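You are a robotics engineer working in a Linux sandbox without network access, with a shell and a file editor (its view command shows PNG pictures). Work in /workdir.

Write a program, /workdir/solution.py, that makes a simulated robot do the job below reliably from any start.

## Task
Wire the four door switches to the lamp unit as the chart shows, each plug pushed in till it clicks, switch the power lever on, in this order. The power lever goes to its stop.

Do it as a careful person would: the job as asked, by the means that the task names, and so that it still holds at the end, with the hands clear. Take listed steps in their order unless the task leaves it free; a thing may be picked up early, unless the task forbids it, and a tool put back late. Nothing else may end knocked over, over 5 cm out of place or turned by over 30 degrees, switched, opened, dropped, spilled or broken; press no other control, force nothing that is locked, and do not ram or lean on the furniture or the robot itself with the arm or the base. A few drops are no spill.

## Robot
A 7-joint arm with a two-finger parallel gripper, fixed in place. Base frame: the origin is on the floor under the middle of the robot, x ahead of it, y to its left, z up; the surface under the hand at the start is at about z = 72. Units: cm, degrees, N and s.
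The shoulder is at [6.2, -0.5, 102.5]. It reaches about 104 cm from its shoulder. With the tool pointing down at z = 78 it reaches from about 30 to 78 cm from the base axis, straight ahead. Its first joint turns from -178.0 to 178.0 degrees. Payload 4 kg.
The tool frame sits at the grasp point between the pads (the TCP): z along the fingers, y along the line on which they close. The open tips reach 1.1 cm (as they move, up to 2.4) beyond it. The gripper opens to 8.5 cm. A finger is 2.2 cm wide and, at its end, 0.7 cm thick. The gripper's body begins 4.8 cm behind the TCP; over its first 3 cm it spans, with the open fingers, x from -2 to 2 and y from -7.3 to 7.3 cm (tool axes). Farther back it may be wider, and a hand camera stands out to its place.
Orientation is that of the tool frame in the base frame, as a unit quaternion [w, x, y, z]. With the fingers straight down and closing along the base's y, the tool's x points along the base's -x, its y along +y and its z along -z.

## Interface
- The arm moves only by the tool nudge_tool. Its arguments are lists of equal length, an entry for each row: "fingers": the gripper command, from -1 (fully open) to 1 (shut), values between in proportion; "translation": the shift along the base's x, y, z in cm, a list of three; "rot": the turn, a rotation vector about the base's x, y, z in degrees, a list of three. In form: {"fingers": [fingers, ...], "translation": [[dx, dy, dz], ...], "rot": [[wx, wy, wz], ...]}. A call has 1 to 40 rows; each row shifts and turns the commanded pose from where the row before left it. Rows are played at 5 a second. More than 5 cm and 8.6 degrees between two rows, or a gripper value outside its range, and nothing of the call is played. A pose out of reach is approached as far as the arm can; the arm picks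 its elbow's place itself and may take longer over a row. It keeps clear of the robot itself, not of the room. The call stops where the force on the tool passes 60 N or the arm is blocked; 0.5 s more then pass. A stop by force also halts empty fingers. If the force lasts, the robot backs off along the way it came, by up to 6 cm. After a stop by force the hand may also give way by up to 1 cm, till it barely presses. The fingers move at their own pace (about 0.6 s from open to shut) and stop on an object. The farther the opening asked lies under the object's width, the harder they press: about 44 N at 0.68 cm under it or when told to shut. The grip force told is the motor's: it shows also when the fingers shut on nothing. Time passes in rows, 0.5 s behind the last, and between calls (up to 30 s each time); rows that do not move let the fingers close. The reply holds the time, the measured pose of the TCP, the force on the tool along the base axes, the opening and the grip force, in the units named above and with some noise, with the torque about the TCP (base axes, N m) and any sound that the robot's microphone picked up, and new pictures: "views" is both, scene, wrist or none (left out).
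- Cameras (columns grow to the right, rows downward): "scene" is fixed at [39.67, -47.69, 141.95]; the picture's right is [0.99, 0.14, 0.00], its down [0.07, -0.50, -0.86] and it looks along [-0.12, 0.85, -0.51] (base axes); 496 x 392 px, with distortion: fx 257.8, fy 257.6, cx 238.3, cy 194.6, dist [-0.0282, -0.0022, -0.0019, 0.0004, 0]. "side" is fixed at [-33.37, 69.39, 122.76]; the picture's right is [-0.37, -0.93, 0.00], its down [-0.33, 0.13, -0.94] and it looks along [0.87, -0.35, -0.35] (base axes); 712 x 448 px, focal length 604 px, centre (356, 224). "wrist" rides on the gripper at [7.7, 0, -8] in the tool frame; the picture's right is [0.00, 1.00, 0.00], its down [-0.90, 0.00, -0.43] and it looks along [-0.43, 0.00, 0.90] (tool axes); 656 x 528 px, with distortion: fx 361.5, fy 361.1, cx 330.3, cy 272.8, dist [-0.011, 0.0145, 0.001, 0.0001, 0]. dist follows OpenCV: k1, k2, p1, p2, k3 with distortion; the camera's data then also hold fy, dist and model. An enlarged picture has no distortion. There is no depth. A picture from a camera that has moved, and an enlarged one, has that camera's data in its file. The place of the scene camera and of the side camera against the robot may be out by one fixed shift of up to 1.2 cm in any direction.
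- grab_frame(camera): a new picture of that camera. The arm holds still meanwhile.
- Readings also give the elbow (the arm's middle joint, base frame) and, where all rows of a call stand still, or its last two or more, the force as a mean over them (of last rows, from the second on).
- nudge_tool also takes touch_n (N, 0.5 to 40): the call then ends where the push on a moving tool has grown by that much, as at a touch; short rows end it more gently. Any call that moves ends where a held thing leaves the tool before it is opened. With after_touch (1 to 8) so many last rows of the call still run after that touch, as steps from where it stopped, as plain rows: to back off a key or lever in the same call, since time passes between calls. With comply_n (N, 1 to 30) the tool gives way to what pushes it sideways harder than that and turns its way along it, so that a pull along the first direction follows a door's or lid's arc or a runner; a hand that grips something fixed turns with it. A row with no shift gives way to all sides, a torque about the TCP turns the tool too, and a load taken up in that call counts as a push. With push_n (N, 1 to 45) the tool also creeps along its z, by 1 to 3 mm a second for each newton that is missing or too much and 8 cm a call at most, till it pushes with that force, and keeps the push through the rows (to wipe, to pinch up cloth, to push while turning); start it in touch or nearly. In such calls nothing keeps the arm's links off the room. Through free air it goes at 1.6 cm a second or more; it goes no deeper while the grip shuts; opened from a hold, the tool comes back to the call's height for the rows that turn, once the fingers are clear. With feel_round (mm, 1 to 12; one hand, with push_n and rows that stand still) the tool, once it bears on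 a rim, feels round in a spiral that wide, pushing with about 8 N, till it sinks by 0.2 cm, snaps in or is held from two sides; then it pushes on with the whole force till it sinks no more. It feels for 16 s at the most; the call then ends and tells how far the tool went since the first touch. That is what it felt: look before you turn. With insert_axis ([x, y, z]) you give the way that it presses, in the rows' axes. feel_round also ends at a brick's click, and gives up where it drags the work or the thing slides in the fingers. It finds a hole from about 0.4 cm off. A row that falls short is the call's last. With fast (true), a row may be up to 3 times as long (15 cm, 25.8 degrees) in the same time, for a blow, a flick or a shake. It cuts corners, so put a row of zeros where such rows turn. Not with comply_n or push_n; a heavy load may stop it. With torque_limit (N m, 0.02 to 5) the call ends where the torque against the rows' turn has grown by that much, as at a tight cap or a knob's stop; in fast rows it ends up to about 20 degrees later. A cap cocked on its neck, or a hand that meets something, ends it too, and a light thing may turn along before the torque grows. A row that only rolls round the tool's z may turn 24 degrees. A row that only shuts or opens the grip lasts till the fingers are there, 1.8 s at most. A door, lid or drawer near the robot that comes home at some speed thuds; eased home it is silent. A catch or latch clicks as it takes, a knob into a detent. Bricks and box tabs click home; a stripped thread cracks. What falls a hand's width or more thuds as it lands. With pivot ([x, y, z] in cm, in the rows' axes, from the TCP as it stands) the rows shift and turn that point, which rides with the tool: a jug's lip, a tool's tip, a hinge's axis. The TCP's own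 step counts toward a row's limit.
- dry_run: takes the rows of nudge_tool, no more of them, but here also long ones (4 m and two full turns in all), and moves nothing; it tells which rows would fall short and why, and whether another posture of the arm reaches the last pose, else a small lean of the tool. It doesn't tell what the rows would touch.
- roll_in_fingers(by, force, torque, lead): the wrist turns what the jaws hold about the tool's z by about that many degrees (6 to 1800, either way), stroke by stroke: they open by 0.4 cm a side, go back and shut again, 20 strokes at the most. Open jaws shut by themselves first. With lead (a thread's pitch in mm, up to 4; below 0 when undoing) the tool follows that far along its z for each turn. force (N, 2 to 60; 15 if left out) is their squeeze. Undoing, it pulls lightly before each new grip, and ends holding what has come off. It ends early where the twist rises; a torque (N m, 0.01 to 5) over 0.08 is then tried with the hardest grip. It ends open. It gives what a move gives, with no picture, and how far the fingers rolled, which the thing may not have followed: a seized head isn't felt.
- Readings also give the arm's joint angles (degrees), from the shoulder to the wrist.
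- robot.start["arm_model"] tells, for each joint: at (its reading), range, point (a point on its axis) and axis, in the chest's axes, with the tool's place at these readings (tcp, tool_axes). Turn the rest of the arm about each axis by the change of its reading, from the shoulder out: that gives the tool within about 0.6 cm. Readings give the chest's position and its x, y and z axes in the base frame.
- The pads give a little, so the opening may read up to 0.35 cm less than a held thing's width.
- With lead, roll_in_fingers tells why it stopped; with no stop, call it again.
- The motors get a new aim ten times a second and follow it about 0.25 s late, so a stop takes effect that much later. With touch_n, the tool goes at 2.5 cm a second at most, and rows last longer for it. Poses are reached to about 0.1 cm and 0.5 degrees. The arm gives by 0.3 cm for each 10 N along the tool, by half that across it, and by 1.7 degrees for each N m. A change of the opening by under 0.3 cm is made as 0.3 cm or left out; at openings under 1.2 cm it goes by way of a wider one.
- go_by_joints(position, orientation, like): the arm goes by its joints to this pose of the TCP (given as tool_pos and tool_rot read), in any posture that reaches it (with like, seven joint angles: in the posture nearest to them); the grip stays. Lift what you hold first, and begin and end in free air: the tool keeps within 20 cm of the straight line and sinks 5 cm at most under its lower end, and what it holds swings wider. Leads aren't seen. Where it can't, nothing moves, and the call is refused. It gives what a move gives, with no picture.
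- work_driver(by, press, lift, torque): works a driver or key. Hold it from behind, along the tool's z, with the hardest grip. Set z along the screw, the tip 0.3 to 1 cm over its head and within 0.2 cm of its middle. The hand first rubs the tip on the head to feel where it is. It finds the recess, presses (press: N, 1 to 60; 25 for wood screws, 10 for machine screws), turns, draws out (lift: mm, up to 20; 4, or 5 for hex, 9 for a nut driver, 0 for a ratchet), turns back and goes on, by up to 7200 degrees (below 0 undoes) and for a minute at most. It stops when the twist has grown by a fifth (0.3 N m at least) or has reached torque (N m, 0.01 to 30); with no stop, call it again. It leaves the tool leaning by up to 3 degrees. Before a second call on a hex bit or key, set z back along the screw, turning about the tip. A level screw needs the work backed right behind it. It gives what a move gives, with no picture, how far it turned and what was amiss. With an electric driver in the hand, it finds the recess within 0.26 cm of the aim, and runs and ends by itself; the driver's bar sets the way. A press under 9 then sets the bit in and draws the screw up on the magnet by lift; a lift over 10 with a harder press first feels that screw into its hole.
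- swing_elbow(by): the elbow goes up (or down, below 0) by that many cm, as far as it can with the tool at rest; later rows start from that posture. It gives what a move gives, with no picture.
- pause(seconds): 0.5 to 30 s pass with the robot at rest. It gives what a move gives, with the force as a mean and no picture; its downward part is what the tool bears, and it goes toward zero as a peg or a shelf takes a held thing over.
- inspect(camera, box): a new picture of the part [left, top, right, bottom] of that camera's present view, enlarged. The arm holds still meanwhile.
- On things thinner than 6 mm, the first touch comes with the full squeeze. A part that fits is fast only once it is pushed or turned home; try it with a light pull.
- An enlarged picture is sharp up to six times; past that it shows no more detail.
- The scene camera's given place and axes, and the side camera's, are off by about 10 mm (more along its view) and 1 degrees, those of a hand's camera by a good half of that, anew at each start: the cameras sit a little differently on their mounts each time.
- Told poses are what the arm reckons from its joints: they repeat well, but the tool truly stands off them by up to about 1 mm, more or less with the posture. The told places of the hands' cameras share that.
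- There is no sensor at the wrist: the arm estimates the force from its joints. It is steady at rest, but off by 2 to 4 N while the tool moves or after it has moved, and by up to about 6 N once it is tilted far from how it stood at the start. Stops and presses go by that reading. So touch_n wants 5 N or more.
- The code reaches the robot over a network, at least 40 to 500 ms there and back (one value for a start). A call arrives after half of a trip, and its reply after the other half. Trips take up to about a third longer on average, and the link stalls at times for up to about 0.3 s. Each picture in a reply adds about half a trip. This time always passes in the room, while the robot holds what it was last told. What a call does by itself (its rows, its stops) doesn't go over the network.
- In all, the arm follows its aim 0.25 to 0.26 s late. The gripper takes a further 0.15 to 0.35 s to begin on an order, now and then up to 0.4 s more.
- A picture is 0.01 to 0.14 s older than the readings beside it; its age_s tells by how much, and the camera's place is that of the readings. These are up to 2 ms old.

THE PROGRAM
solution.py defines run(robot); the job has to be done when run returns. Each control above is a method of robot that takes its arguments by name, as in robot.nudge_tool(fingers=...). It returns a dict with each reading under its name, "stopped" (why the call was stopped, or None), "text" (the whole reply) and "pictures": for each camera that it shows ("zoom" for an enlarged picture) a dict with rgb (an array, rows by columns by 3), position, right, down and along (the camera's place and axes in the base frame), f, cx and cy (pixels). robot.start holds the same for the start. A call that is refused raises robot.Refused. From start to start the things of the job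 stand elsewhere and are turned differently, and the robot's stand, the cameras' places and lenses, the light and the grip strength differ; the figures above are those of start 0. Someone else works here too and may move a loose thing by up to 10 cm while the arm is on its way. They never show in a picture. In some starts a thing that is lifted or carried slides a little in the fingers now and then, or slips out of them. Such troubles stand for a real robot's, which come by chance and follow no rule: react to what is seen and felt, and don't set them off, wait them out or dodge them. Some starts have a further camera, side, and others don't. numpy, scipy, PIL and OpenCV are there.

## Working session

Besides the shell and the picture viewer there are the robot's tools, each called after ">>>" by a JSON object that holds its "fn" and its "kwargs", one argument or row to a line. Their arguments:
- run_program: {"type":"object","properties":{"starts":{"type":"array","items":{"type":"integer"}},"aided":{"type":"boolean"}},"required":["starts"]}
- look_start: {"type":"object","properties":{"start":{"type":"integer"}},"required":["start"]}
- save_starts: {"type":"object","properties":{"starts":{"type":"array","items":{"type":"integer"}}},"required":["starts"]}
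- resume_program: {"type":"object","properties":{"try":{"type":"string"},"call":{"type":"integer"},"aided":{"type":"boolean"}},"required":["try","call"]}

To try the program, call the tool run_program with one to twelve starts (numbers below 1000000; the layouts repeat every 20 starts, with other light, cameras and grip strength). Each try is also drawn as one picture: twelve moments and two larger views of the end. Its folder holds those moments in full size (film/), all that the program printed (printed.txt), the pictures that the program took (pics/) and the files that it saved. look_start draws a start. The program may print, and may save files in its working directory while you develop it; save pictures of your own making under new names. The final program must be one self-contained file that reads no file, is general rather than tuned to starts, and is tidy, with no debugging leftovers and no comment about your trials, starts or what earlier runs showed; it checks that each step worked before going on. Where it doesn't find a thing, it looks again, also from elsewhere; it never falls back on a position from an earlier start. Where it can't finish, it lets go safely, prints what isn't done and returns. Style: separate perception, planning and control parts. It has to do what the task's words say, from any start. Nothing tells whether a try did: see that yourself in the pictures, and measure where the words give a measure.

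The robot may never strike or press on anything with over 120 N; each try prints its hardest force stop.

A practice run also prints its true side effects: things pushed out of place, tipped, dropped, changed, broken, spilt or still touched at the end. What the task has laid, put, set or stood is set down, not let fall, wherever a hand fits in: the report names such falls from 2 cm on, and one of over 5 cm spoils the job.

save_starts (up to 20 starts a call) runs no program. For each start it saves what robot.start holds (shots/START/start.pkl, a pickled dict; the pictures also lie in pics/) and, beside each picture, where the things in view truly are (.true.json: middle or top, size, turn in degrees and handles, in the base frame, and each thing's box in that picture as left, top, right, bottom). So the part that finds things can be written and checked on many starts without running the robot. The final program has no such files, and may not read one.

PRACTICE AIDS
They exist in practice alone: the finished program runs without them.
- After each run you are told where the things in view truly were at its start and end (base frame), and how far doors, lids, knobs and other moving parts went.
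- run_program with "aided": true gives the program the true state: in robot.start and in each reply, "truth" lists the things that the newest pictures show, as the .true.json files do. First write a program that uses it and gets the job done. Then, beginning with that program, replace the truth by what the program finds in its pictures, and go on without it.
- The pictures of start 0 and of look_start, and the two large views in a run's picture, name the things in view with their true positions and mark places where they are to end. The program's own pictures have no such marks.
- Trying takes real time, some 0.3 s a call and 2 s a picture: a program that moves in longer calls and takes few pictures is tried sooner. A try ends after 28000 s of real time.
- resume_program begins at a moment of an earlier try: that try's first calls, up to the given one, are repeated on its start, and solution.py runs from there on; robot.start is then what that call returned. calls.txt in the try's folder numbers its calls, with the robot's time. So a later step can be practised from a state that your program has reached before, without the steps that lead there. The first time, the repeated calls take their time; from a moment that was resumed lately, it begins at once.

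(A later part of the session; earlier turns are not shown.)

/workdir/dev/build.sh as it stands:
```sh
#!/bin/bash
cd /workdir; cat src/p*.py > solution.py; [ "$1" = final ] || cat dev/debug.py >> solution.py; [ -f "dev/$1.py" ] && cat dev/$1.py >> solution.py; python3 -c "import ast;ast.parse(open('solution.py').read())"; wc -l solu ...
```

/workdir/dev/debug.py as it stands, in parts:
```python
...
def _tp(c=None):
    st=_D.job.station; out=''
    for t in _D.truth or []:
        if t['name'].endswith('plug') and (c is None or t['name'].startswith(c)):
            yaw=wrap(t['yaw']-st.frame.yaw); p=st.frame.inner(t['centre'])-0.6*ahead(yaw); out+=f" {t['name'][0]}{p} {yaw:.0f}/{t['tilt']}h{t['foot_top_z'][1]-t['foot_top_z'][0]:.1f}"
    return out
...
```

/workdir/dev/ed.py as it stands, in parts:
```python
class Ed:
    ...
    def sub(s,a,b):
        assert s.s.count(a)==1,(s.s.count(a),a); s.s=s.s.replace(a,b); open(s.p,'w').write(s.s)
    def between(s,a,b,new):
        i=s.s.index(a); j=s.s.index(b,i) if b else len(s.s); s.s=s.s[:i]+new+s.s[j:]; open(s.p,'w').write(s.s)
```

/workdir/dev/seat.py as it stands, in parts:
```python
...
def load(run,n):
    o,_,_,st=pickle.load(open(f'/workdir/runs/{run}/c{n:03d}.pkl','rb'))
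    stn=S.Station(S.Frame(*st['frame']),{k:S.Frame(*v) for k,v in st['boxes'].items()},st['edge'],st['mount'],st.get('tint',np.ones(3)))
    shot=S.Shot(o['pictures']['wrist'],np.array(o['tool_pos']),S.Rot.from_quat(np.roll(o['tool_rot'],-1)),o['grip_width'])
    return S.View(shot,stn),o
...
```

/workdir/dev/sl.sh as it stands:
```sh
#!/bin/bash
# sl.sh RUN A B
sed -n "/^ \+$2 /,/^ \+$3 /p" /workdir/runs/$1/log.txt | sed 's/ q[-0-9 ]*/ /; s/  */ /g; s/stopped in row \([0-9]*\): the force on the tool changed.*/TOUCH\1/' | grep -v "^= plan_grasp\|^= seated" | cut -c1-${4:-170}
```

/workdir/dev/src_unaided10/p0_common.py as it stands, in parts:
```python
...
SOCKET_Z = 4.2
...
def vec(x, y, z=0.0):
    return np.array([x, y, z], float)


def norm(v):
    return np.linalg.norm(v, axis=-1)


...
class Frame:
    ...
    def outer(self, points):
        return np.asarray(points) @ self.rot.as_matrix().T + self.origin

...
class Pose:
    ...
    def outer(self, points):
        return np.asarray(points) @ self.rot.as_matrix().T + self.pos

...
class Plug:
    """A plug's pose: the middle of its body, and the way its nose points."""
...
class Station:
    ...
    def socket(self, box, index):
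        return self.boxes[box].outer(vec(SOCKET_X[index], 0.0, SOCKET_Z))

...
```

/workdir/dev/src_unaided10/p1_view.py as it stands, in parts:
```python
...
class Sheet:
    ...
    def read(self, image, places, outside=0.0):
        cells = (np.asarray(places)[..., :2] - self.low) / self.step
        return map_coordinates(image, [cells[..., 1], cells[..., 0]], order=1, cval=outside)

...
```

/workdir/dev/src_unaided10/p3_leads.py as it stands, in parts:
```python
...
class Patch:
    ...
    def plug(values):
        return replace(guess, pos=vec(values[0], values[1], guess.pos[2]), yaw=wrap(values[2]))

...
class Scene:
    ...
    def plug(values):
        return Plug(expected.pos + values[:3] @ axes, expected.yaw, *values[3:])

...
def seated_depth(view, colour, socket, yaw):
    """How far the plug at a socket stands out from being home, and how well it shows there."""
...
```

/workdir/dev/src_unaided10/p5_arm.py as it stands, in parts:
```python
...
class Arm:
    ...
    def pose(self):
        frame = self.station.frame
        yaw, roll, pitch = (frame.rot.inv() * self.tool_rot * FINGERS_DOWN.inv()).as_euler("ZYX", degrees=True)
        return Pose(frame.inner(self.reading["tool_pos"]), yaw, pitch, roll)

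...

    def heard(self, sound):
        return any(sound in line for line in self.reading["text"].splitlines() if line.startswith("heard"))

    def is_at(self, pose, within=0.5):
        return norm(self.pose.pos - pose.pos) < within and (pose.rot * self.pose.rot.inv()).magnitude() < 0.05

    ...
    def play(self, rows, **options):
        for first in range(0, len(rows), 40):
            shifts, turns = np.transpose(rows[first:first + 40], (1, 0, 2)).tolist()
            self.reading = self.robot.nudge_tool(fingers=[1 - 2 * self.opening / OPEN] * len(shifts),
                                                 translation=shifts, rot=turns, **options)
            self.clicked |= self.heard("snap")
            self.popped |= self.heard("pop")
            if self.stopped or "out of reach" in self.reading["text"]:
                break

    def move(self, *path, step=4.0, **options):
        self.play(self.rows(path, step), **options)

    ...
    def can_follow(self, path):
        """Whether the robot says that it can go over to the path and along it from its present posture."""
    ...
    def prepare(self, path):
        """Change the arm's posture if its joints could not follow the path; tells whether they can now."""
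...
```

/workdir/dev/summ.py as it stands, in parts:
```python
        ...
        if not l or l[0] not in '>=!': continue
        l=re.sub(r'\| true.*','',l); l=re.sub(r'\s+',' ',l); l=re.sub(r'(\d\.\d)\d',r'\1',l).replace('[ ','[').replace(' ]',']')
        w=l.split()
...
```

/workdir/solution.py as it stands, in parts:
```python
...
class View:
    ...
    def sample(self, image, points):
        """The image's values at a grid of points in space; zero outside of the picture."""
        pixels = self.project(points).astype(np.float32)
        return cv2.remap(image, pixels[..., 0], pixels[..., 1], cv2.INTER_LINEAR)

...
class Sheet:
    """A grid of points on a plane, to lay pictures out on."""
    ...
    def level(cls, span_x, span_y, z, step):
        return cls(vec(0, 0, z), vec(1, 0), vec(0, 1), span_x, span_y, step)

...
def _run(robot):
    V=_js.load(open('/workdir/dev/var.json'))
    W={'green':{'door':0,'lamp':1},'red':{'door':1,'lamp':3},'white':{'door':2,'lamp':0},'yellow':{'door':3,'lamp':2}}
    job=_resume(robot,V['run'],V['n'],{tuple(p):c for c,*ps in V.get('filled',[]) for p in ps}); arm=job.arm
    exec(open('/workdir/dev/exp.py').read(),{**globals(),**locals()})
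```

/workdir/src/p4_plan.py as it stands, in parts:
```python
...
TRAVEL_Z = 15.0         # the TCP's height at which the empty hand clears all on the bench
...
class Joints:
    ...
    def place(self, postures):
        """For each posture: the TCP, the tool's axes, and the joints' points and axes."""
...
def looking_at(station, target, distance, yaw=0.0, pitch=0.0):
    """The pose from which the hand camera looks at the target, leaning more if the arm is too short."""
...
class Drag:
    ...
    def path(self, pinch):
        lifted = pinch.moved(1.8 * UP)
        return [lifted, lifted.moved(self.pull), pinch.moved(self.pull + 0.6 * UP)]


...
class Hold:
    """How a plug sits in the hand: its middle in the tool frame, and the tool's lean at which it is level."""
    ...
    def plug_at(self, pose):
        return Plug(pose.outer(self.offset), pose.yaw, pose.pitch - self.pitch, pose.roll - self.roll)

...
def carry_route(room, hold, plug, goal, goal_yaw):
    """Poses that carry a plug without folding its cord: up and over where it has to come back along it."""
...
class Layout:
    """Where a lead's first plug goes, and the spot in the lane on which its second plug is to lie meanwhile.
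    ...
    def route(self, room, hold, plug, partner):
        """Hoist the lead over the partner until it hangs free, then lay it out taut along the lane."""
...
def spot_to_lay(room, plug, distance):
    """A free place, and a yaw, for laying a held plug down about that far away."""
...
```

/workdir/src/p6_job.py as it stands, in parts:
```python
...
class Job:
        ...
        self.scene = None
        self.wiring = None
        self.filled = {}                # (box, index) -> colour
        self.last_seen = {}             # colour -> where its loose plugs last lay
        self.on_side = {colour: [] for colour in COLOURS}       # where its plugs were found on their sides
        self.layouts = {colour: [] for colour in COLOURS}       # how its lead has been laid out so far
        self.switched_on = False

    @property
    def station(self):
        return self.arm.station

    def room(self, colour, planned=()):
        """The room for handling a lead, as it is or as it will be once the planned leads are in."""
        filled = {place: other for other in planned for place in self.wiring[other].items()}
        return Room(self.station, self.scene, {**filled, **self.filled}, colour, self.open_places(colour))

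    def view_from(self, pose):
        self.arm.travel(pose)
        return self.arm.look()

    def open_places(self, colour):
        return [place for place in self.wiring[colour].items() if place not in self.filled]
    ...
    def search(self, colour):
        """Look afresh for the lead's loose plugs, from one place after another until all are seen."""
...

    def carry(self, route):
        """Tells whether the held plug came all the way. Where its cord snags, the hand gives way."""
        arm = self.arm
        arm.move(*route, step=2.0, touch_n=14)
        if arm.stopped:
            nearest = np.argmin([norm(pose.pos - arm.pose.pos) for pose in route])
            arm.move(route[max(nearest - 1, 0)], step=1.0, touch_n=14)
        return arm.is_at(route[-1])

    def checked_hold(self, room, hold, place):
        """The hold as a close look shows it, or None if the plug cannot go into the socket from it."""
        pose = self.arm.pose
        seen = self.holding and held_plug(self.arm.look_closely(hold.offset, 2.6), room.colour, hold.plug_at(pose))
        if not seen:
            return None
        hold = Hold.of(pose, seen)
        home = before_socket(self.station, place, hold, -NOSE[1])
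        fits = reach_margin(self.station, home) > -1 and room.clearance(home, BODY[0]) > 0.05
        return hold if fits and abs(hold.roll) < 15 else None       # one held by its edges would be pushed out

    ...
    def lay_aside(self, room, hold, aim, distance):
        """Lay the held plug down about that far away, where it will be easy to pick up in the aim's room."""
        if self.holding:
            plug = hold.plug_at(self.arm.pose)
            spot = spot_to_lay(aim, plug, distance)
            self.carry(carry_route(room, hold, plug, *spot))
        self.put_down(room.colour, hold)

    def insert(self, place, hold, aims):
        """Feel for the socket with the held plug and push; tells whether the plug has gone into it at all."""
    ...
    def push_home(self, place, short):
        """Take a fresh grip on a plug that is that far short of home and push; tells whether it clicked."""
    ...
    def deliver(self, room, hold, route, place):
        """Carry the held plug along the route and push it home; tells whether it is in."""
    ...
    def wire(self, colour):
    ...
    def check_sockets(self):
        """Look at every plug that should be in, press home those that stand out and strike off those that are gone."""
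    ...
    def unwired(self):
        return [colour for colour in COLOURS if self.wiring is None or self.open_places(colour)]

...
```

```bash
cd /workdir; python3 - <<'E'
import sys; sys.path.insert(0,'dev')
from ed import Ed
e=Ed('src/p5_arm.py')
e.sub('''    def heard(self, sound):
''','''    @property
    def fell_short(self):
        """Whether the last move ended at the limit of the arm's reach or at the robot's own body."""
        return any(words in self.reading["text"] for words in ("out of reach", "arm near the robot"))

    def heard(self, sound):
''')
e.sub('''            if self.stopped or "out of reach" in self.reading["text"]:''','''            if self.stopped or self.fell_short:''')
e=Ed('src/p6_job.py')
e.between('    def carry(self, route):','    def checked_hold(','''    def carry(self, route):
        """Tells whether the held plug came all the way. The hand cuts a corner out of reach and gives way to a snag."""
        arm, first = self.arm, 0
        for _ in range(4):
            arm.move(*route[first:], step=2.0, touch_n=14)
            nearest = np.argmin([norm(pose.pos - arm.pose.pos) for pose in route])
            first = max(first, nearest) + 1
            if not arm.fell_short or first == len(route):
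                break
        if arm.stopped:
            arm.move(route[max(nearest - 1, 0)], step=1.0, touch_n=14)
        return arm.is_at(route[-1])

''')
e.sub('''            spot = spot_to_lay(aim, plug, distance)
            self.carry(carry_route(room, hold, plug, *spot))
''','''            route = carry_route(room, hold, plug, *spot_to_lay(aim, plug, distance))
            if plug.pos[2] > TRAVEL_Z and not self.arm.can_follow(route):
                self.arm.prepare(route)
            self.carry(route)
''')
E
awk 'length>120' src/*.py
cat > dev/exp.py <<'E'
job.filled={p:c for c in ('white','red','yellow') for p in W[c].items()}
room=job.room('green'); hold=Hold(vec(-0.41,0,2.22),10,0); plug=Plug(vec(16.57,11.8,0.65),18)
if arm.pose.pos[2]<10:
    layout=Layout(('lamp',1),vec(-33,-11),0)
    print(job.deliver(room,hold,layout.route(room,hold,hold.plug_at(arm.pose),vec(12.29,10.26,0.65)),layout.place))
else:
    job.lay_aside(room,hold,room,4.0)
job.wire('green'); job.check_sockets(); print(job.unwired())
E
dev/build.sh e3
```

```text
2184 solution.py
```

>>> {"fn": "resume_program", "kwargs": {
  "try": "046_start212",
  "call": 211,
  "aided": true
}}

```text
start 212: the program ran to its end; ended at 744 s after 52 calls; force stops 0; side effects: none; picture: runs/048_start212/film.png
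truly, at the start (base frame, cm): green test lead middle [61.1, 24.0, 72.2]; green plug middle [65.7, 34.6, 72.6], turned -26.0 degrees; green plug middle [69.8, 32.5, 72.6], turned -26.0 degrees; red test lead middle [33.1, 44.0, 72.2]; red plug middle [21.9, 48.3, 72.6], turned 58.0 degrees; red plug middle [24.4, 52.2, 72.6], turned 58.0 degrees; white test lead middle [43.7, 30.7, 72.2]; white plug middle [52.9, 23.1, 72.6], turned -141.0 degrees; white plug middle [49.3, 20.2, 72.6], turned -141.0 degrees; yellow test lead middle [25.9, 65.0, 72.2]; yellow plug middle [35.9, 72.0, 72.6], turned -73.0 degrees; yellow plug middle [37.2, 67.6, 72.6], turned -74.0 degrees; power lever middle [50.6, 37.4, 81.1], turned to -22.0 degrees (shut -22.0, open 22.0); round mirror knob middle [12.4, 59.8, 72.8], turned -45.0 degrees
truly, at the end (base frame, cm): green test lead middle [32.0, 39.1, 73.9]; green plug middle [29.2, 54.7, 76.2], turned -45.0 degrees; green plug middle [47.6, 36.3, 76.2], turned -45.0 degrees; red test lead middle [37.5, 37.1, 73.6]; red plug middle [32.0, 51.8, 76.2], turned -45.0 degrees; red plug middle [53.2, 30.6, 76.2], turned -45.0 degrees; white test lead middle [38.1, 41.5, 74.8]; white plug middle [44.8, 39.1, 76.2], turned -45.0 degrees; white plug middle [34.8, 49.0, 76.2], turned -45.0 degrees; yellow test lead middle [36.8, 32.1, 73.7]; yellow plug middle [37.5, 46.0, 76.2], turned -47.0 degrees; yellow plug middle [50.4, 33.4, 76.2], turned -45.0 degrees; power lever middle [50.6, 37.4, 81.1], turned to -22.0 degrees (shut -22.0, open 22.0); round mirror knob middle [12.4, 59.8, 72.8], turned -45.0 degrees; green unlock button middle [7.8, 63.6, 73.0], turned -51.0 degrees; white guide frame middle [13.1, 71.1, 74.1], turned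 -47.0 degrees
truly, parts that move: power lever turns from -22 (shut) to 22 (open) degrees: -22 at the start, -22 to -22 on the way, -22 at the end
True
[]
real 144 cpu 9
```

>>> {"fn": "resume_program", "kwargs": {
  "try": "046_start212",
  "call": 214,
  "aided": true
}}

```text
start 212: the program ran to its end; ended at 845 s after 74 calls; force stops 0; side effects: none; picture: runs/049_start212/film.png
truly, at the start (base frame, cm): green test lead middle [61.1, 24.0, 72.2]; green plug middle [65.7, 34.6, 72.6], turned -26.0 degrees; green plug middle [69.8, 32.5, 72.6], turned -26.0 degrees; red test lead middle [33.1, 44.0, 72.2]; red plug middle [21.9, 48.3, 72.6], turned 58.0 degrees; red plug middle [24.4, 52.2, 72.6], turned 58.0 degrees; white test lead middle [43.7, 30.7, 72.2]; white plug middle [52.9, 23.1, 72.6], turned -141.0 degrees; white plug middle [49.3, 20.2, 72.6], turned -141.0 degrees; yellow test lead middle [25.9, 65.0, 72.2]; yellow plug middle [35.9, 72.0, 72.6], turned -73.0 degrees; yellow plug middle [37.2, 67.6, 72.6], turned -74.0 degrees; power lever middle [50.6, 37.4, 81.1], turned to -22.0 degrees (shut -22.0, open 22.0); round mirror knob middle [12.4, 59.8, 72.8], turned -45.0 degrees
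truly, at the end (base frame, cm): green test lead middle [32.0, 39.1, 74.0]; green plug middle [29.2, 54.7, 76.2], turned -45.0 degrees; green plug middle [47.6, 36.3, 76.2], turned -45.0 degrees; red test lead middle [37.5, 37.1, 73.6]; red plug middle [32.0, 51.8, 76.2], turned -45.0 degrees; red plug middle [53.2, 30.6, 76.2], turned -45.0 degrees; white test lead middle [38.1, 41.5, 74.8]; white plug middle [44.8, 39.1, 76.2], turned -45.0 degrees; white plug middle [34.8, 49.0, 76.2], turned -45.0 degrees; yellow test lead middle [36.8, 32.1, 73.8]; yellow plug middle [37.5, 46.0, 76.2], turned -47.0 degrees; yellow plug middle [50.4, 33.4, 76.2], turned -45.0 degrees; power lever middle [50.6, 37.4, 81.1], turned to -22.0 degrees (shut -22.0, open 22.0); round mirror knob middle [12.4, 59.8, 72.8], turned -45.0 degrees; green unlock button middle [7.8, 63.6, 73.0], turned -51.0 degrees; white guide frame middle [13.1, 71.1, 74.1], turned -47.0 degrees
truly, parts that move: power lever turns from -22 (shut) to 22 (open) degrees: -22 at the start, -22 to -22 on the way, -22 at the end
[]
real 153 cpu 15
```

```bash
cd /workdir; sed -n "/^ \+130 /,/^ \+157 /p" runs/046_start212/log.txt | sed 's/ q[-0-9 ]*/ /; s/  */ /g' | grep -v "^= plan_grasp\|^> carry\|between_f\|views" | cut -c1-165 | grep "true\|snap\|TOUCH" | sed 's/^\(= [a-z_]*\).*| true/\1/'; grep seated runs/048_start212/log.txt | cut -c1-120 | tail -2
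```

```text
= held_plug y[-15.93 -8.32 7.94] 0/90h1.3 y[ 7.72 -10.1 0.44] -84/90h1.3
= checked_hold y[-15.93 -8.32 7.94] 0/90h1.3 y[ 7.72 -10.1 0.44] -84/90h1.3
 136 t504.1 nudge27 [-16.13 -2.9 6.34] y-0 p24.4 r0 F[ 1 -5 0] w1.6 g44 {'touch_n': 32} ['heard: snap', 'stopped in row 17: the force on the tool changed by as much 
= plug_in y[-16.17 -1.6 4.04] -2/90h1.4 y[ 7.81 -10.11 0.44] -76/90h1.3
= search y[-16.17 -1.6 4.04] -2/90h1.4 y[ 7.81 -10.11 0.44] -76/90h1.3
= refine_plug y[-16.17 -1.6 4.04] -2/90h1.4 y[ 7.81 -10.11 0.44] -76/90h1.3
= pick y[-16.17 -1.6 4.04] -2/90h1.4 y[ 7.81 -10.11 0.54] -76/90h1.3
= held_plug y[-16.17 -1.6 4.04] -2/89h1.4 y[ 2.02 -8.59 7.84] -1/90h1.3
= checked_hold y[-16.17 -1.6 4.04] -2/89h1.4 y[ 2.02 -8.59 7.84] -1/90h1.3
 153 t545.6 nudge27 [ 1.96 -2.05 6.23] y-0 p9.8 r-0 F[-1 -3 0] w1.6 g44 {'touch_n': 32} ['heard: snap', 'stopped in row 16: the force on the tool changed by as much 
= plug_in y[-16.18 -1.6 4.04] -3/89h1.4 y[ 1.95 -1.45 4.04] 0/90h1.4
= seated_depth [0.28, 0.93] | true y[-16.1   -1.67   4.04] -2/90h1.4 y[ 1.95 -1.45  4.04] 0/91h1.4
= seated_depth [-0.02, 0.96] | true g[-28.1   -1.4    4.04] 0/91h1.4 g[-2.08 -1.38  4.04] 0/91h1.4
```

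```bash
cd /workdir; dev/sl.sh 046_start212 130 138 190 | cut -c1-190 | sed 's/| true.*//'; cat > dev/depths.py <<'E'
import re,glob,numpy as np,sys
# true depth/yaw of the plug just inserted, and its final one
rows=[]
for f in sorted(glob.glob('/workdir/runs/039*/log.txt')+glob.glob('/workdir/runs/04[0-9]*/log.txt')+glob.glob('/workdir/runs/05[0-9]*/log.txt')):
    L=open(f).read().split('\n'); place=None; snap=None
    for l in L:
        m=re.search(r'\[(door|lamp), (\d)\]',l)
        if l.startswith('> plug_in'): place=(m[1],int(m[2])); snap=None
        if 'heard: snap' in l: snap=l
        if l.startswith('= plug_in True') and 'true' in l and snap:
            x=(-22 if place[0]=='door' else 0)+(-6,-2,2,6)[place[1]]
            P=[(np.array(a.split(),float),int(b)) for a,b in re.findall(r'[a-z]\[([^\]]*)\] (-?\d+)/',l.split('true')[1])]
            p,yaw=min(P,key=lambda q:abs(q[0][0]-x)+abs(q[0][2]-4))
            if abs(yaw)>90: p=p+[0,-1.2,0]; yaw=(yaw%360)-180
            rows.append((f.split('/')[3],place,p[0]-x,p[1],yaw,re.search(r'\] y\S+ p(\S+) r(\S+)',snap).groups()))
import collections
by=collections.defaultdict(list)
for r in rows: by[r[0]].append(r[3])
out=[(round(r[3]-np.median(by[r[0]]),2),r[0],r[1],r[4],r[5]) for r in rows]
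print(len(out)); 
for o in sorted(out)[:8]: print(o)
print([o for o in out if abs(o[3])>=2])
E
python3 dev/depths.py
```

```text
 130 inspect 
= held_plug Plug([-15.89 -8.13 8.13] y0 p0.0 r0 m0.00) 
= checked_hold Hold([-0.46 -0. 2.63] p25.0 r-0) 
 131 t493.8 nudge10 [-16.07 -5.14 6.36] y0 p25.0 r-0 F[0 0 1] w1.6 g44 {'touch_n': 14} 
 132 t494.6 nudge1 [-15.96 -4.54 6.43] y-0 p24.9 r-0 F[ 0 0 -2] w1.6 g44 
 133 t495.4 nudge1 [-15.95 -4.58 6.42] y0 p24.9 r-0 F[ 0 0 -1] w1.6 g44 
 134 t496.1 nudge1 [-16.08 -4.51 6.4 ] y0 p24.9 r-0 F[ 0 0 -1] w1.6 g44 
 135 t500.1 nudge19 [-16.08 -3.25 6.41] y-0 p24.7 r0 F[ 0 -1 -1] w1.6 g43 {'touch_n': 11} ['TOUCH17
 136 t504.1 nudge27 [-16.13 -2.9 6.34] y-0 p24.4 r0 F[ 1 -5 0] w1.6 g44 {'touch_n': 32} ['heard: snap', 'TOUCH17
= insert True 
 137 t506.1 nudge3 [-16.14 -2.9 6.34] y-0 p24.4 r0 F[ 0 0 -1] w2.76 g0 
 138 t507.6 nudge5 [-15.97 -2.79 15.06] y0 p24.9 r0 F[-1 2 -2] w2.76 g0 
400
(np.float64(-0.52), '044_start178', ('lamp', 1), -2, ('5.8', '-1'))
(np.float64(-0.2), '042_start159', ('door', 3), -2, ('15.6', '-0'))
(np.float64(-0.16), '046_start212', ('door', 3), -2, ('24.4', '0'))
(np.float64(-0.09), '041_start123', ('door', 1), 0, ('8.6', '0'))
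(np.float64(-0.09), '046_start210', ('lamp', 2), 0, ('14.4', '-0'))
(np.float64(-0.08), '039_start66', ('lamp', 2), 0, ('18.4', '-0'))
(np.float64(-0.08), '039_start72', ('door', 1), 0, ('8.2', '-0'))
(np.float64(-0.08), '040_start79', ('lamp', 3), 0, ('8.1', '-1'))
[(np.float64(-0.2), '042_start159', ('door', 3), -2, ('15.6', '-0')), (np.float64(-0.52), '044_start178', ('lamp', 1), -2, ('5.8', '-1')), (np.float64(-0.16), '046_start212', ('door', 3), -2, ('24.4', '0'))]
```

```bash
cd /workdir; cat runs/039*/log.txt runs/04[0146]*/log.txt | grep "^= seated_depth" | python3 -c "
import sys,re,numpy as np
v=np.array([[float(x) for x in re.match(r'= seated_depth \[(\S+), (\S+)\]',l).groups()] for l in sys.stdin])
v=v[v[:,1]>0.45]; print(len(v),np.percentile(v[:,0],[0,5,50,95]),np.sort(v[:,0])[-16:])"
grep -H "^= seated_depth \[0\.[1-9][0-9]" runs/039*/log.txt runs/04[0146]*/log.txt | grep -v "\[0.1[0-2]" | sed 's/  */ /g; s/runs.//; s/.log.txt:= seated_depth//' | cut -c1-120
grep -n "plug_in True" runs/044_start178/log.txt | grep " g\[" | sed 's/  */ /g' | cut -c1-120
echo '{"run":"046_start212","n":157}' > dev/var.json; grep -v dry_run runs/046_start212/calls.txt | sed -n '157p'
cat > dev/exp.py <<'E'
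job.filled={p:c for c in ('white','red','yellow') for p in W[c].items()}
box=job.station.boxes['door']
def look():
    view=job.view_from(looking_at(job.station,box.outer(vec(0,-2,SOCKET_Z)),24,box.yaw,-10))
    print(seated_depth(view,'yellow',job.station.socket('door',3),box.yaw),_tp('yellow'))
look(); print(job.push_home(('door',3),0.25)); look()
E
```

```text
433 [-0.1  -0.02  0.01  0.09] [0.09 0.09 0.09 0.09 0.09 0.12 0.12 0.12 0.12 0.12 0.12 0.12 0.12 0.46
 0.61 1.1 ]
040_start915 [0.61, 0.86] | true y[-15.97 -1.71 3.98] -1/92h1.5 y[ 8.03 -10.44 0.48] -68/90h1.3
044_start178 [0.46, 0.84] | true g[-2.09 -1.77 4.28] -2/88h1.5 g[-27.95 -1.24 4.18] 0/90h1.4
044_start178 [0.20, 0.00] | true g[ 8.29 -1.95 0.68] 95/90h1.4 g[ -5.83 -15.43 0.68] 49/90h1.4
044_start178 [0.20, 0.00] | true g[ 8.29 -1.95 0.68] 95/90h1.4 g[ -5.83 -15.43 0.68] 49/90h1.4
044_start178 [0.20, 0.00] | true g[ 8.29 -1.95 0.68] 95/90h1.4 g[ -5.83 -15.43 0.68] 49/90h1.4
046_start212 [0.88, 0.27] | true y[-16.37 -1.97 1.24] -71/69h3.1 y[ 1.95 -1.45 4.04] 0/90h1.4
641:= plug_in True | true g[-2.09 -1.77 4.28] -2/87h1.5 g[-27.83 -11.23 0.58] 99/90h1.3
670:= plug_in True | true g[-2.09 -1.77 4.28] -2/88h1.5 g[-27.95 -1.24 4.18] 0/90h1.4
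1069:= plug_in True | true g[-24.06 -11.35 0.58] 114/90h1.3 g[-1.93 -1.2 4.18] 0/90h1.4
1100:= plug_in True | true g[-27.95 -1.24 4.18] 0/91h1.4 g[-1.93 -1.2 4.18] 0/90h1.4
196 551.1 s nudge_tool
```

```bash
cd /workdir; sed -n '628,641p' runs/044_start178/log.txt | sed 's/ q[-0-9 ]*/ /; s/  */ /g; s/| true.*//' | cut -c1-170; dev/build.sh e3
```

```text
 365 t1221.3 nudge40 [-9.85 -9.23 32.13] y-85 p9.8 r0 F[0 2 0] w1.6 g29 {'touch_n': 14} 
 366 t1234.3 nudge26 [-2. -9.46 10.16] y-0 p10.2 r-0 F[1 0 0] w1.6 g29 {'touch_n': 14} 
= carry True 
 367 inspect 
= held_plug Plug([-2.08 -8.7 8.15] y-0 p2.2 r0 m0.00) 
= checked_hold Hold([-0.39 0. 2.11] p8.0 r-0) 
 368 t1241.1 nudge11 [-2.08 -4.15 6.24] y0 p7.8 r-0 F[ 1 -1 1] w1.6 g29 {'touch_n': 14} 
 369 t1241.8 nudge1 [-1.99 -3.71 6.27] y0 p7.7 r0 F[ 2 -1 1] w1.6 g29 
 370 t1245.6 nudge19 [-1.97 -2.5 6.31] y0 p7.4 r-0 F[-1 -1 3] w1.6 g28 {'touch_n': 11} ['stopped in row 16: the force on the tool changed by as much ']
 371 t1250.1 nudge27 [-1.98 -1.61 6.19] y0 p5.8 r-1 F[ 1 -3 2] w1.6 g30 {'touch_n': 32} ['heard: snap', 'stopped in row 20: the force on the tool changed by as much ']
= insert True 
 372 t1252.1 nudge3 [-1.99 -1.63 6.19] y0 p5.8 r-1 F[1 0 0] w2.8 g0 
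 373 t1253.7 nudge5 [-1.93 -1.55 14.94] y0 p5.9 r-1 F[ 0 -1 -2] w2.8 g0 
= plug_in True 
2184 solution.py
```

>>> {"fn": "resume_program", "kwargs": {
  "try": "046_start212",
  "call": 196,
  "aided": true
}}

```text
start 212: the program ran to its end; ended at 573 s after 16 calls; force stops 0; side effects: none; picture: runs/050_start212/film.png
truly, at the start (base frame, cm): green test lead middle [61.1, 24.0, 72.2]; green plug middle [65.7, 34.6, 72.6], turned -26.0 degrees; green plug middle [69.8, 32.5, 72.6], turned -26.0 degrees; red test lead middle [33.1, 44.0, 72.2]; red plug middle [21.9, 48.3, 72.6], turned 58.0 degrees; red plug middle [24.4, 52.2, 72.6], turned 58.0 degrees; white test lead middle [43.7, 30.7, 72.2]; white plug middle [52.9, 23.1, 72.6], turned -141.0 degrees; white plug middle [49.3, 20.2, 72.6], turned -141.0 degrees; yellow test lead middle [25.9, 65.0, 72.2]; yellow plug middle [35.9, 72.0, 72.6], turned -73.0 degrees; yellow plug middle [37.2, 67.6, 72.6], turned -74.0 degrees; power lever middle [50.6, 37.4, 81.1], turned to -22.0 degrees (shut -22.0, open 22.0); round mirror knob middle [12.4, 59.8, 72.8], turned -45.0 degrees
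truly, at the end (base frame, cm): green test lead middle [61.1, 24.0, 72.2]; green plug middle [65.7, 34.6, 72.6], turned -26.0 degrees; green plug middle [69.8, 32.5, 72.6], turned -26.0 degrees; red test lead middle [37.5, 37.1, 73.6]; red plug middle [32.0, 51.8, 76.2], turned -45.0 degrees; red plug middle [53.2, 30.6, 76.2], turned -45.0 degrees; white test lead middle [38.1, 41.5, 74.8]; white plug middle [44.8, 39.1, 76.2], turned -45.0 degrees; white plug middle [34.8, 49.0, 76.2], turned -45.0 degrees; yellow test lead middle [36.8, 32.1, 73.9]; yellow plug middle [37.5, 46.1, 76.3], turned -47.0 degrees; yellow plug middle [50.4, 33.4, 76.2], turned -45.0 degrees; power lever middle [50.6, 37.4, 81.1], turned to -22.0 degrees (shut -22.0, open 22.0); round mirror knob middle [12.4, 59.8, 72.8], turned -45.0 degrees; green unlock button middle [7.8, 63.6, 73.0], turned -51.0 degrees; white guide frame middle [13.1, 71.1, 74.1], turned -47.0 degrees
truly, parts that move: power lever turns from -22 (shut) to 22 (open) degrees: -22 at the start, -22 to -22 on the way, -22 at the end
(np.float64(0.31249999999999994), np.float32(0.9247728))  y[-16.09  -1.67   4.04] -1/90h1.4 y[ 1.95 -1.45  4.04] 0/91h1.4
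True
(np.float64(0.1625), np.float32(0.9499103))  y[-16.17  -1.6    4.14] -2/88h1.5 y[ 1.95 -1.45  4.04] 0/91h1.4
real 13 cpu 2
```

```bash
cd /workdir; ls runs/050_start212/*.pkl; python3 - <<'E'
import pickle,cv2,numpy as np,glob
fs=[sorted(glob.glob('/workdir/runs/050_start212/c*.pkl'))[-1],'/workdir/runs/044_start178/c393.pkl']
ims=[]
for f in fs:
    try: im=pickle.load(open(f,'rb'))[0]['pictures']['wrist']['rgb'][...,::-1]
    except Exception as e: print(e, sorted(glob.glob('/workdir/runs/044_start178/c39*.pkl'))); continue
    ims.append(cv2.resize(im[100:400,100:550].copy(),None,fx=1.4,fy=1.4,interpolation=cv2.INTER_CUBIC))
cv2.imwrite('/tmp/a.png',np.hstack(ims))
E
```

```text
runs/050_start212/c001.pkl
runs/050_start212/c003.pkl
runs/050_start212/c013.pkl
[Errno 2] No such file or directory: '/workdir/runs/044_start178/c393.pkl' ['/workdir/runs/044_start178/c391.pkl']
```

View /tmp/a.png

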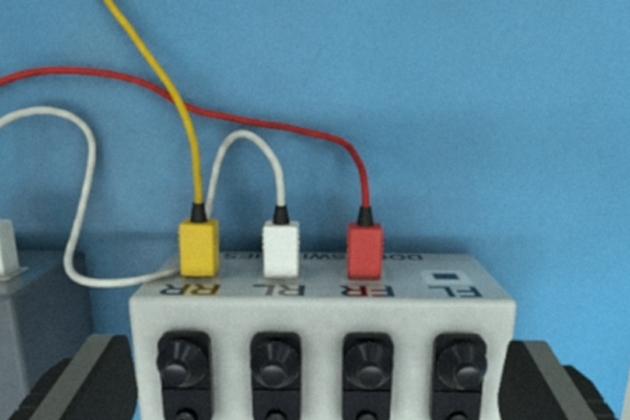

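```bash
cd /workdir; cat > dev/loops.py <<'E'
# top-down mosaic (rectified at z=3) of the last two socket-check pictures of each run
import sys,glob,re,pickle,cv2,numpy as np
sys.path.insert(0,'/workdir/dev'); sys.path.insert(0,'/workdir')
from seat import load
import solution as S
ims=[]
for d in sorted(sum([glob.glob(f'/workdir/runs/{a}*') for a in sys.argv[1:]],[])):
    L=open(d+'/log.txt').read().split('\n'); ns=[]; last=None
    for l in L:
        m=re.match(r"  (\d+) t.*'wrist'",l)
        if m: last=int(m[1])
        if l.startswith('= seated_depth') and last not in ns: ns.append(last)
    run=d.split('/')[-1]; vs=[load(run,n) for n in ns[-2:]]
    sh=S.Sheet.level((-33,11),(-19,2),2.5,0.1); out=np.zeros(sh.points.shape,np.uint8); best=np.full(sh.points.shape[:2],1e9)
    for v in vs:
        im=v.sample(v.rgb,sh.points); dist=np.abs(sh.points[...,0]-v.pos[0])+1e3*(im.sum(-1)==0); out[dist<best]=im[dist<best]; best=np.minimum(best,dist)
    out=out[::-1,:,::-1].copy(); cv2.putText(out,run[9:],(3,200),0,.6,(0,0,0),2); ims.append(out)
while len(ims)%3: ims.append(ims[0]*0)
cv2.imwrite('/tmp/a.png',np.vstack([np.hstack(ims[i:i+3]) for i in range(0,len(ims),3)]))
E
head -20 dev/seat.py; python3 dev/loops.py 046
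```

```text
import sys,pickle,glob,re,numpy as np
sys.path.insert(0,'/workdir'); import solution as S
W={'green':{'door':0,'lamp':1},'red':{'door':1,'lamp':3},'white':{'door':2,'lamp':0},'yellow':{'door':3,'lamp':2}}
def load(run,n):
    o,_,_,st=pickle.load(open(f'/workdir/runs/{run}/c{n:03d}.pkl','rb'))
    stn=S.Station(S.Frame(*st['frame']),{k:S.Frame(*v) for k,v in st['boxes'].items()},st['edge'],st['mount'],st.get('tint',np.ones(3)))
    shot=S.Shot(o['pictures']['wrist'],np.array(o['tool_pos']),S.Rot.from_quat(np.roll(o['tool_rot'],-1)),o['grip_width'])
    return S.View(shot,stn),o
if __name__=='__main__':
  rows=[]
  for run in sys.argv[1:]:
    L=open(f'/workdir/runs/{run}/log.txt').read().split('\n')
    for a,b in zip(L,L[1:]):
        if b.startswith('= seated') and 'views' in a:
            n=int(a.split()[0])
            try: v,o=load(run,n)
            except FileNotFoundError: continue
            st=v.station; name='lamp' if v.pos[0]>-11 else 'door'
            for c in W:
                sock=st.socket(name,W[c][name]); d,s=S.seated_depth(v,c,sock,st.boxes[name].yaw); true=NoneTraceback (most recent call last):
  File "/workdir/dev/loops.py", line 16, in <module>
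    im=v.sample(v.rgb,sh.points); dist=np.abs(sh.points[...,0]-v.pos[0])+1e3*(im.sum(-1)==0); out[dist<best]=im[dist<best]; best=np.minimum(best,dist)
       ^^^^^^^^
AttributeError: 'tuple' object has no attribute 'sample'
```

View /tmp/a.png

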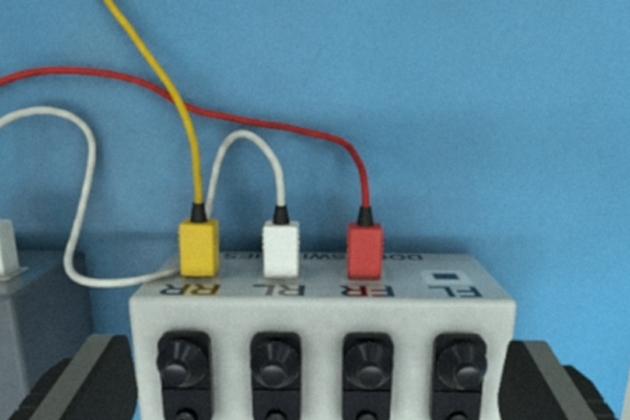

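```bash
cd /workdir; ls; wc -l src/*.py; cat dev/build.sh; cat dev/loops.py; cat dev/seat.py | head -40
```

```text
dev
pics
runs
shots
solution.py
src
start0
   202 src/p0_common.py
   144 src/p1_view.py
   227 src/p2_station.py
   339 src/p3_leads.py
   530 src/p4_plan.py
   179 src/p5_arm.py
   471 src/p6_job.py
  2092 total
#!/bin/bash
cd /workdir; cat src/p*.py > solution.py; [ "$1" = final ] || cat dev/debug.py >> solution.py; [ -f "dev/$1.py" ] && cat dev/$1.py >> solution.py; python3 -c "import ast;ast.parse(open('solution.py').read())"; wc -l solution.py
# top-down mosaic (rectified at z=3) of the last two socket-check pictures of each run
import sys,glob,re,pickle,cv2,numpy as np
sys.path.insert(0,'/workdir/dev'); sys.path.insert(0,'/workdir')
from seat import load
import solution as S
ims=[]
for d in sorted(sum([glob.glob(f'/workdir/runs/{a}*') for a in sys.argv[1:]],[])):
    L=open(d+'/log.txt').read().split('\n'); ns=[]; last=None
    for l in L:
        m=re.match(r"  (\d+) t.*'wrist'",l)
        if m: last=int(m[1])
        if l.startswith('= seated_depth') and last not in ns: ns.append(last)
    run=d.split('/')[-1]; vs=[load(run,n) for n in ns[-2:]]
    sh=S.Sheet.level((-33,11),(-19,2),2.5,0.1); out=np.zeros(sh.points.shape,np.uint8); best=np.full(sh.points.shape[:2],1e9)
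    for v in vs:
        im=v.sample(v.rgb,sh.points); dist=np.abs(sh.points[...,0]-v.pos[0])+1e3*(im.sum(-1)==0); out[dist<best]=im[dist<best]; best=np.minimum(best,dist)
    out=out[::-1,:,::-1].copy(); cv2.putText(out,run[9:],(3,200),0,.6,(0,0,0),2); ims.append(out)
while len(ims)%3: ims.append(ims[0]*0)
cv2.imwrite('/tmp/a.png',np.vstack([np.hstack(ims[i:i+3]) for i in range(0,len(ims),3)]))
import sys,pickle,glob,re,numpy as np
sys.path.insert(0,'/workdir'); import solution as S
W={'green':{'door':0,'lamp':1},'red':{'door':1,'lamp':3},'white':{'door':2,'lamp':0},'yellow':{'door':3,'lamp':2}}
def load(run,n):
    o,_,_,st=pickle.load(open(f'/workdir/runs/{run}/c{n:03d}.pkl','rb'))
    stn=S.Station(S.Frame(*st['frame']),{k:S.Frame(*v) for k,v in st['boxes'].items()},st['edge'],st['mount'],st.get('tint',np.ones(3)))
    shot=S.Shot(o['pictures']['wrist'],np.array(o['tool_pos']),S.Rot.from_quat(np.roll(o['tool_rot'],-1)),o['grip_width'])
    return S.View(shot,stn),o
if __name__=='__main__':
  rows=[]
  for run in sys.argv[1:]:
    L=open(f'/workdir/runs/{run}/log.txt').read().split('\n')
    for a,b in zip(L,L[1:]):
        if b.startswith('= seated') and 'views' in a:
            n=int(a.split()[0])
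            try: v,o=load(run,n)
            except FileNotFoundError: continue
            st=v.station; name='lamp' if v.pos[0]>-11 else 'door'
            for c in W:
                sock=st.socket(name,W[c][name]); d,s=S.seated_depth(v,c,sock,st.boxes[name].yaw); true=None
                for t in o['truth']:
                    if t['name']==c+' plug':
                        p=st.frame.inner(t['centre'])-0.6*S.ahead(0)
                        if abs(p[0]-sock[0])<0.6 and abs(p[2]-4.2)<0.6 and p[1]>-3: true=-1.22-p[1]
                rows.append((run,n,c,name,d,s,true))
  em=sorted([r for r in rows if r[6] is None],key=lambda r:-r[5]); fi=sorted([r for r in rows if r[6] is not None],key=lambda r:r[5])
  f=lambda r:f'{r[0]} {r[1]} {r[2]} {r[3]} d{r[4]:.2f} s{r[5]:.2f} true{r[6] if r[6] is None else round(r[6],2)}'
  print('empty',len(em)); [print(' ',f(r)) for r in em[:6]]
  print('filled',len(fi)); [print(' ',f(r)) for r in fi[:5]]
  print('depth err'); [print(' ',f(r)) for r in sorted(fi,key=lambda r:-abs(r[4]-r[6]))[:6]]
```

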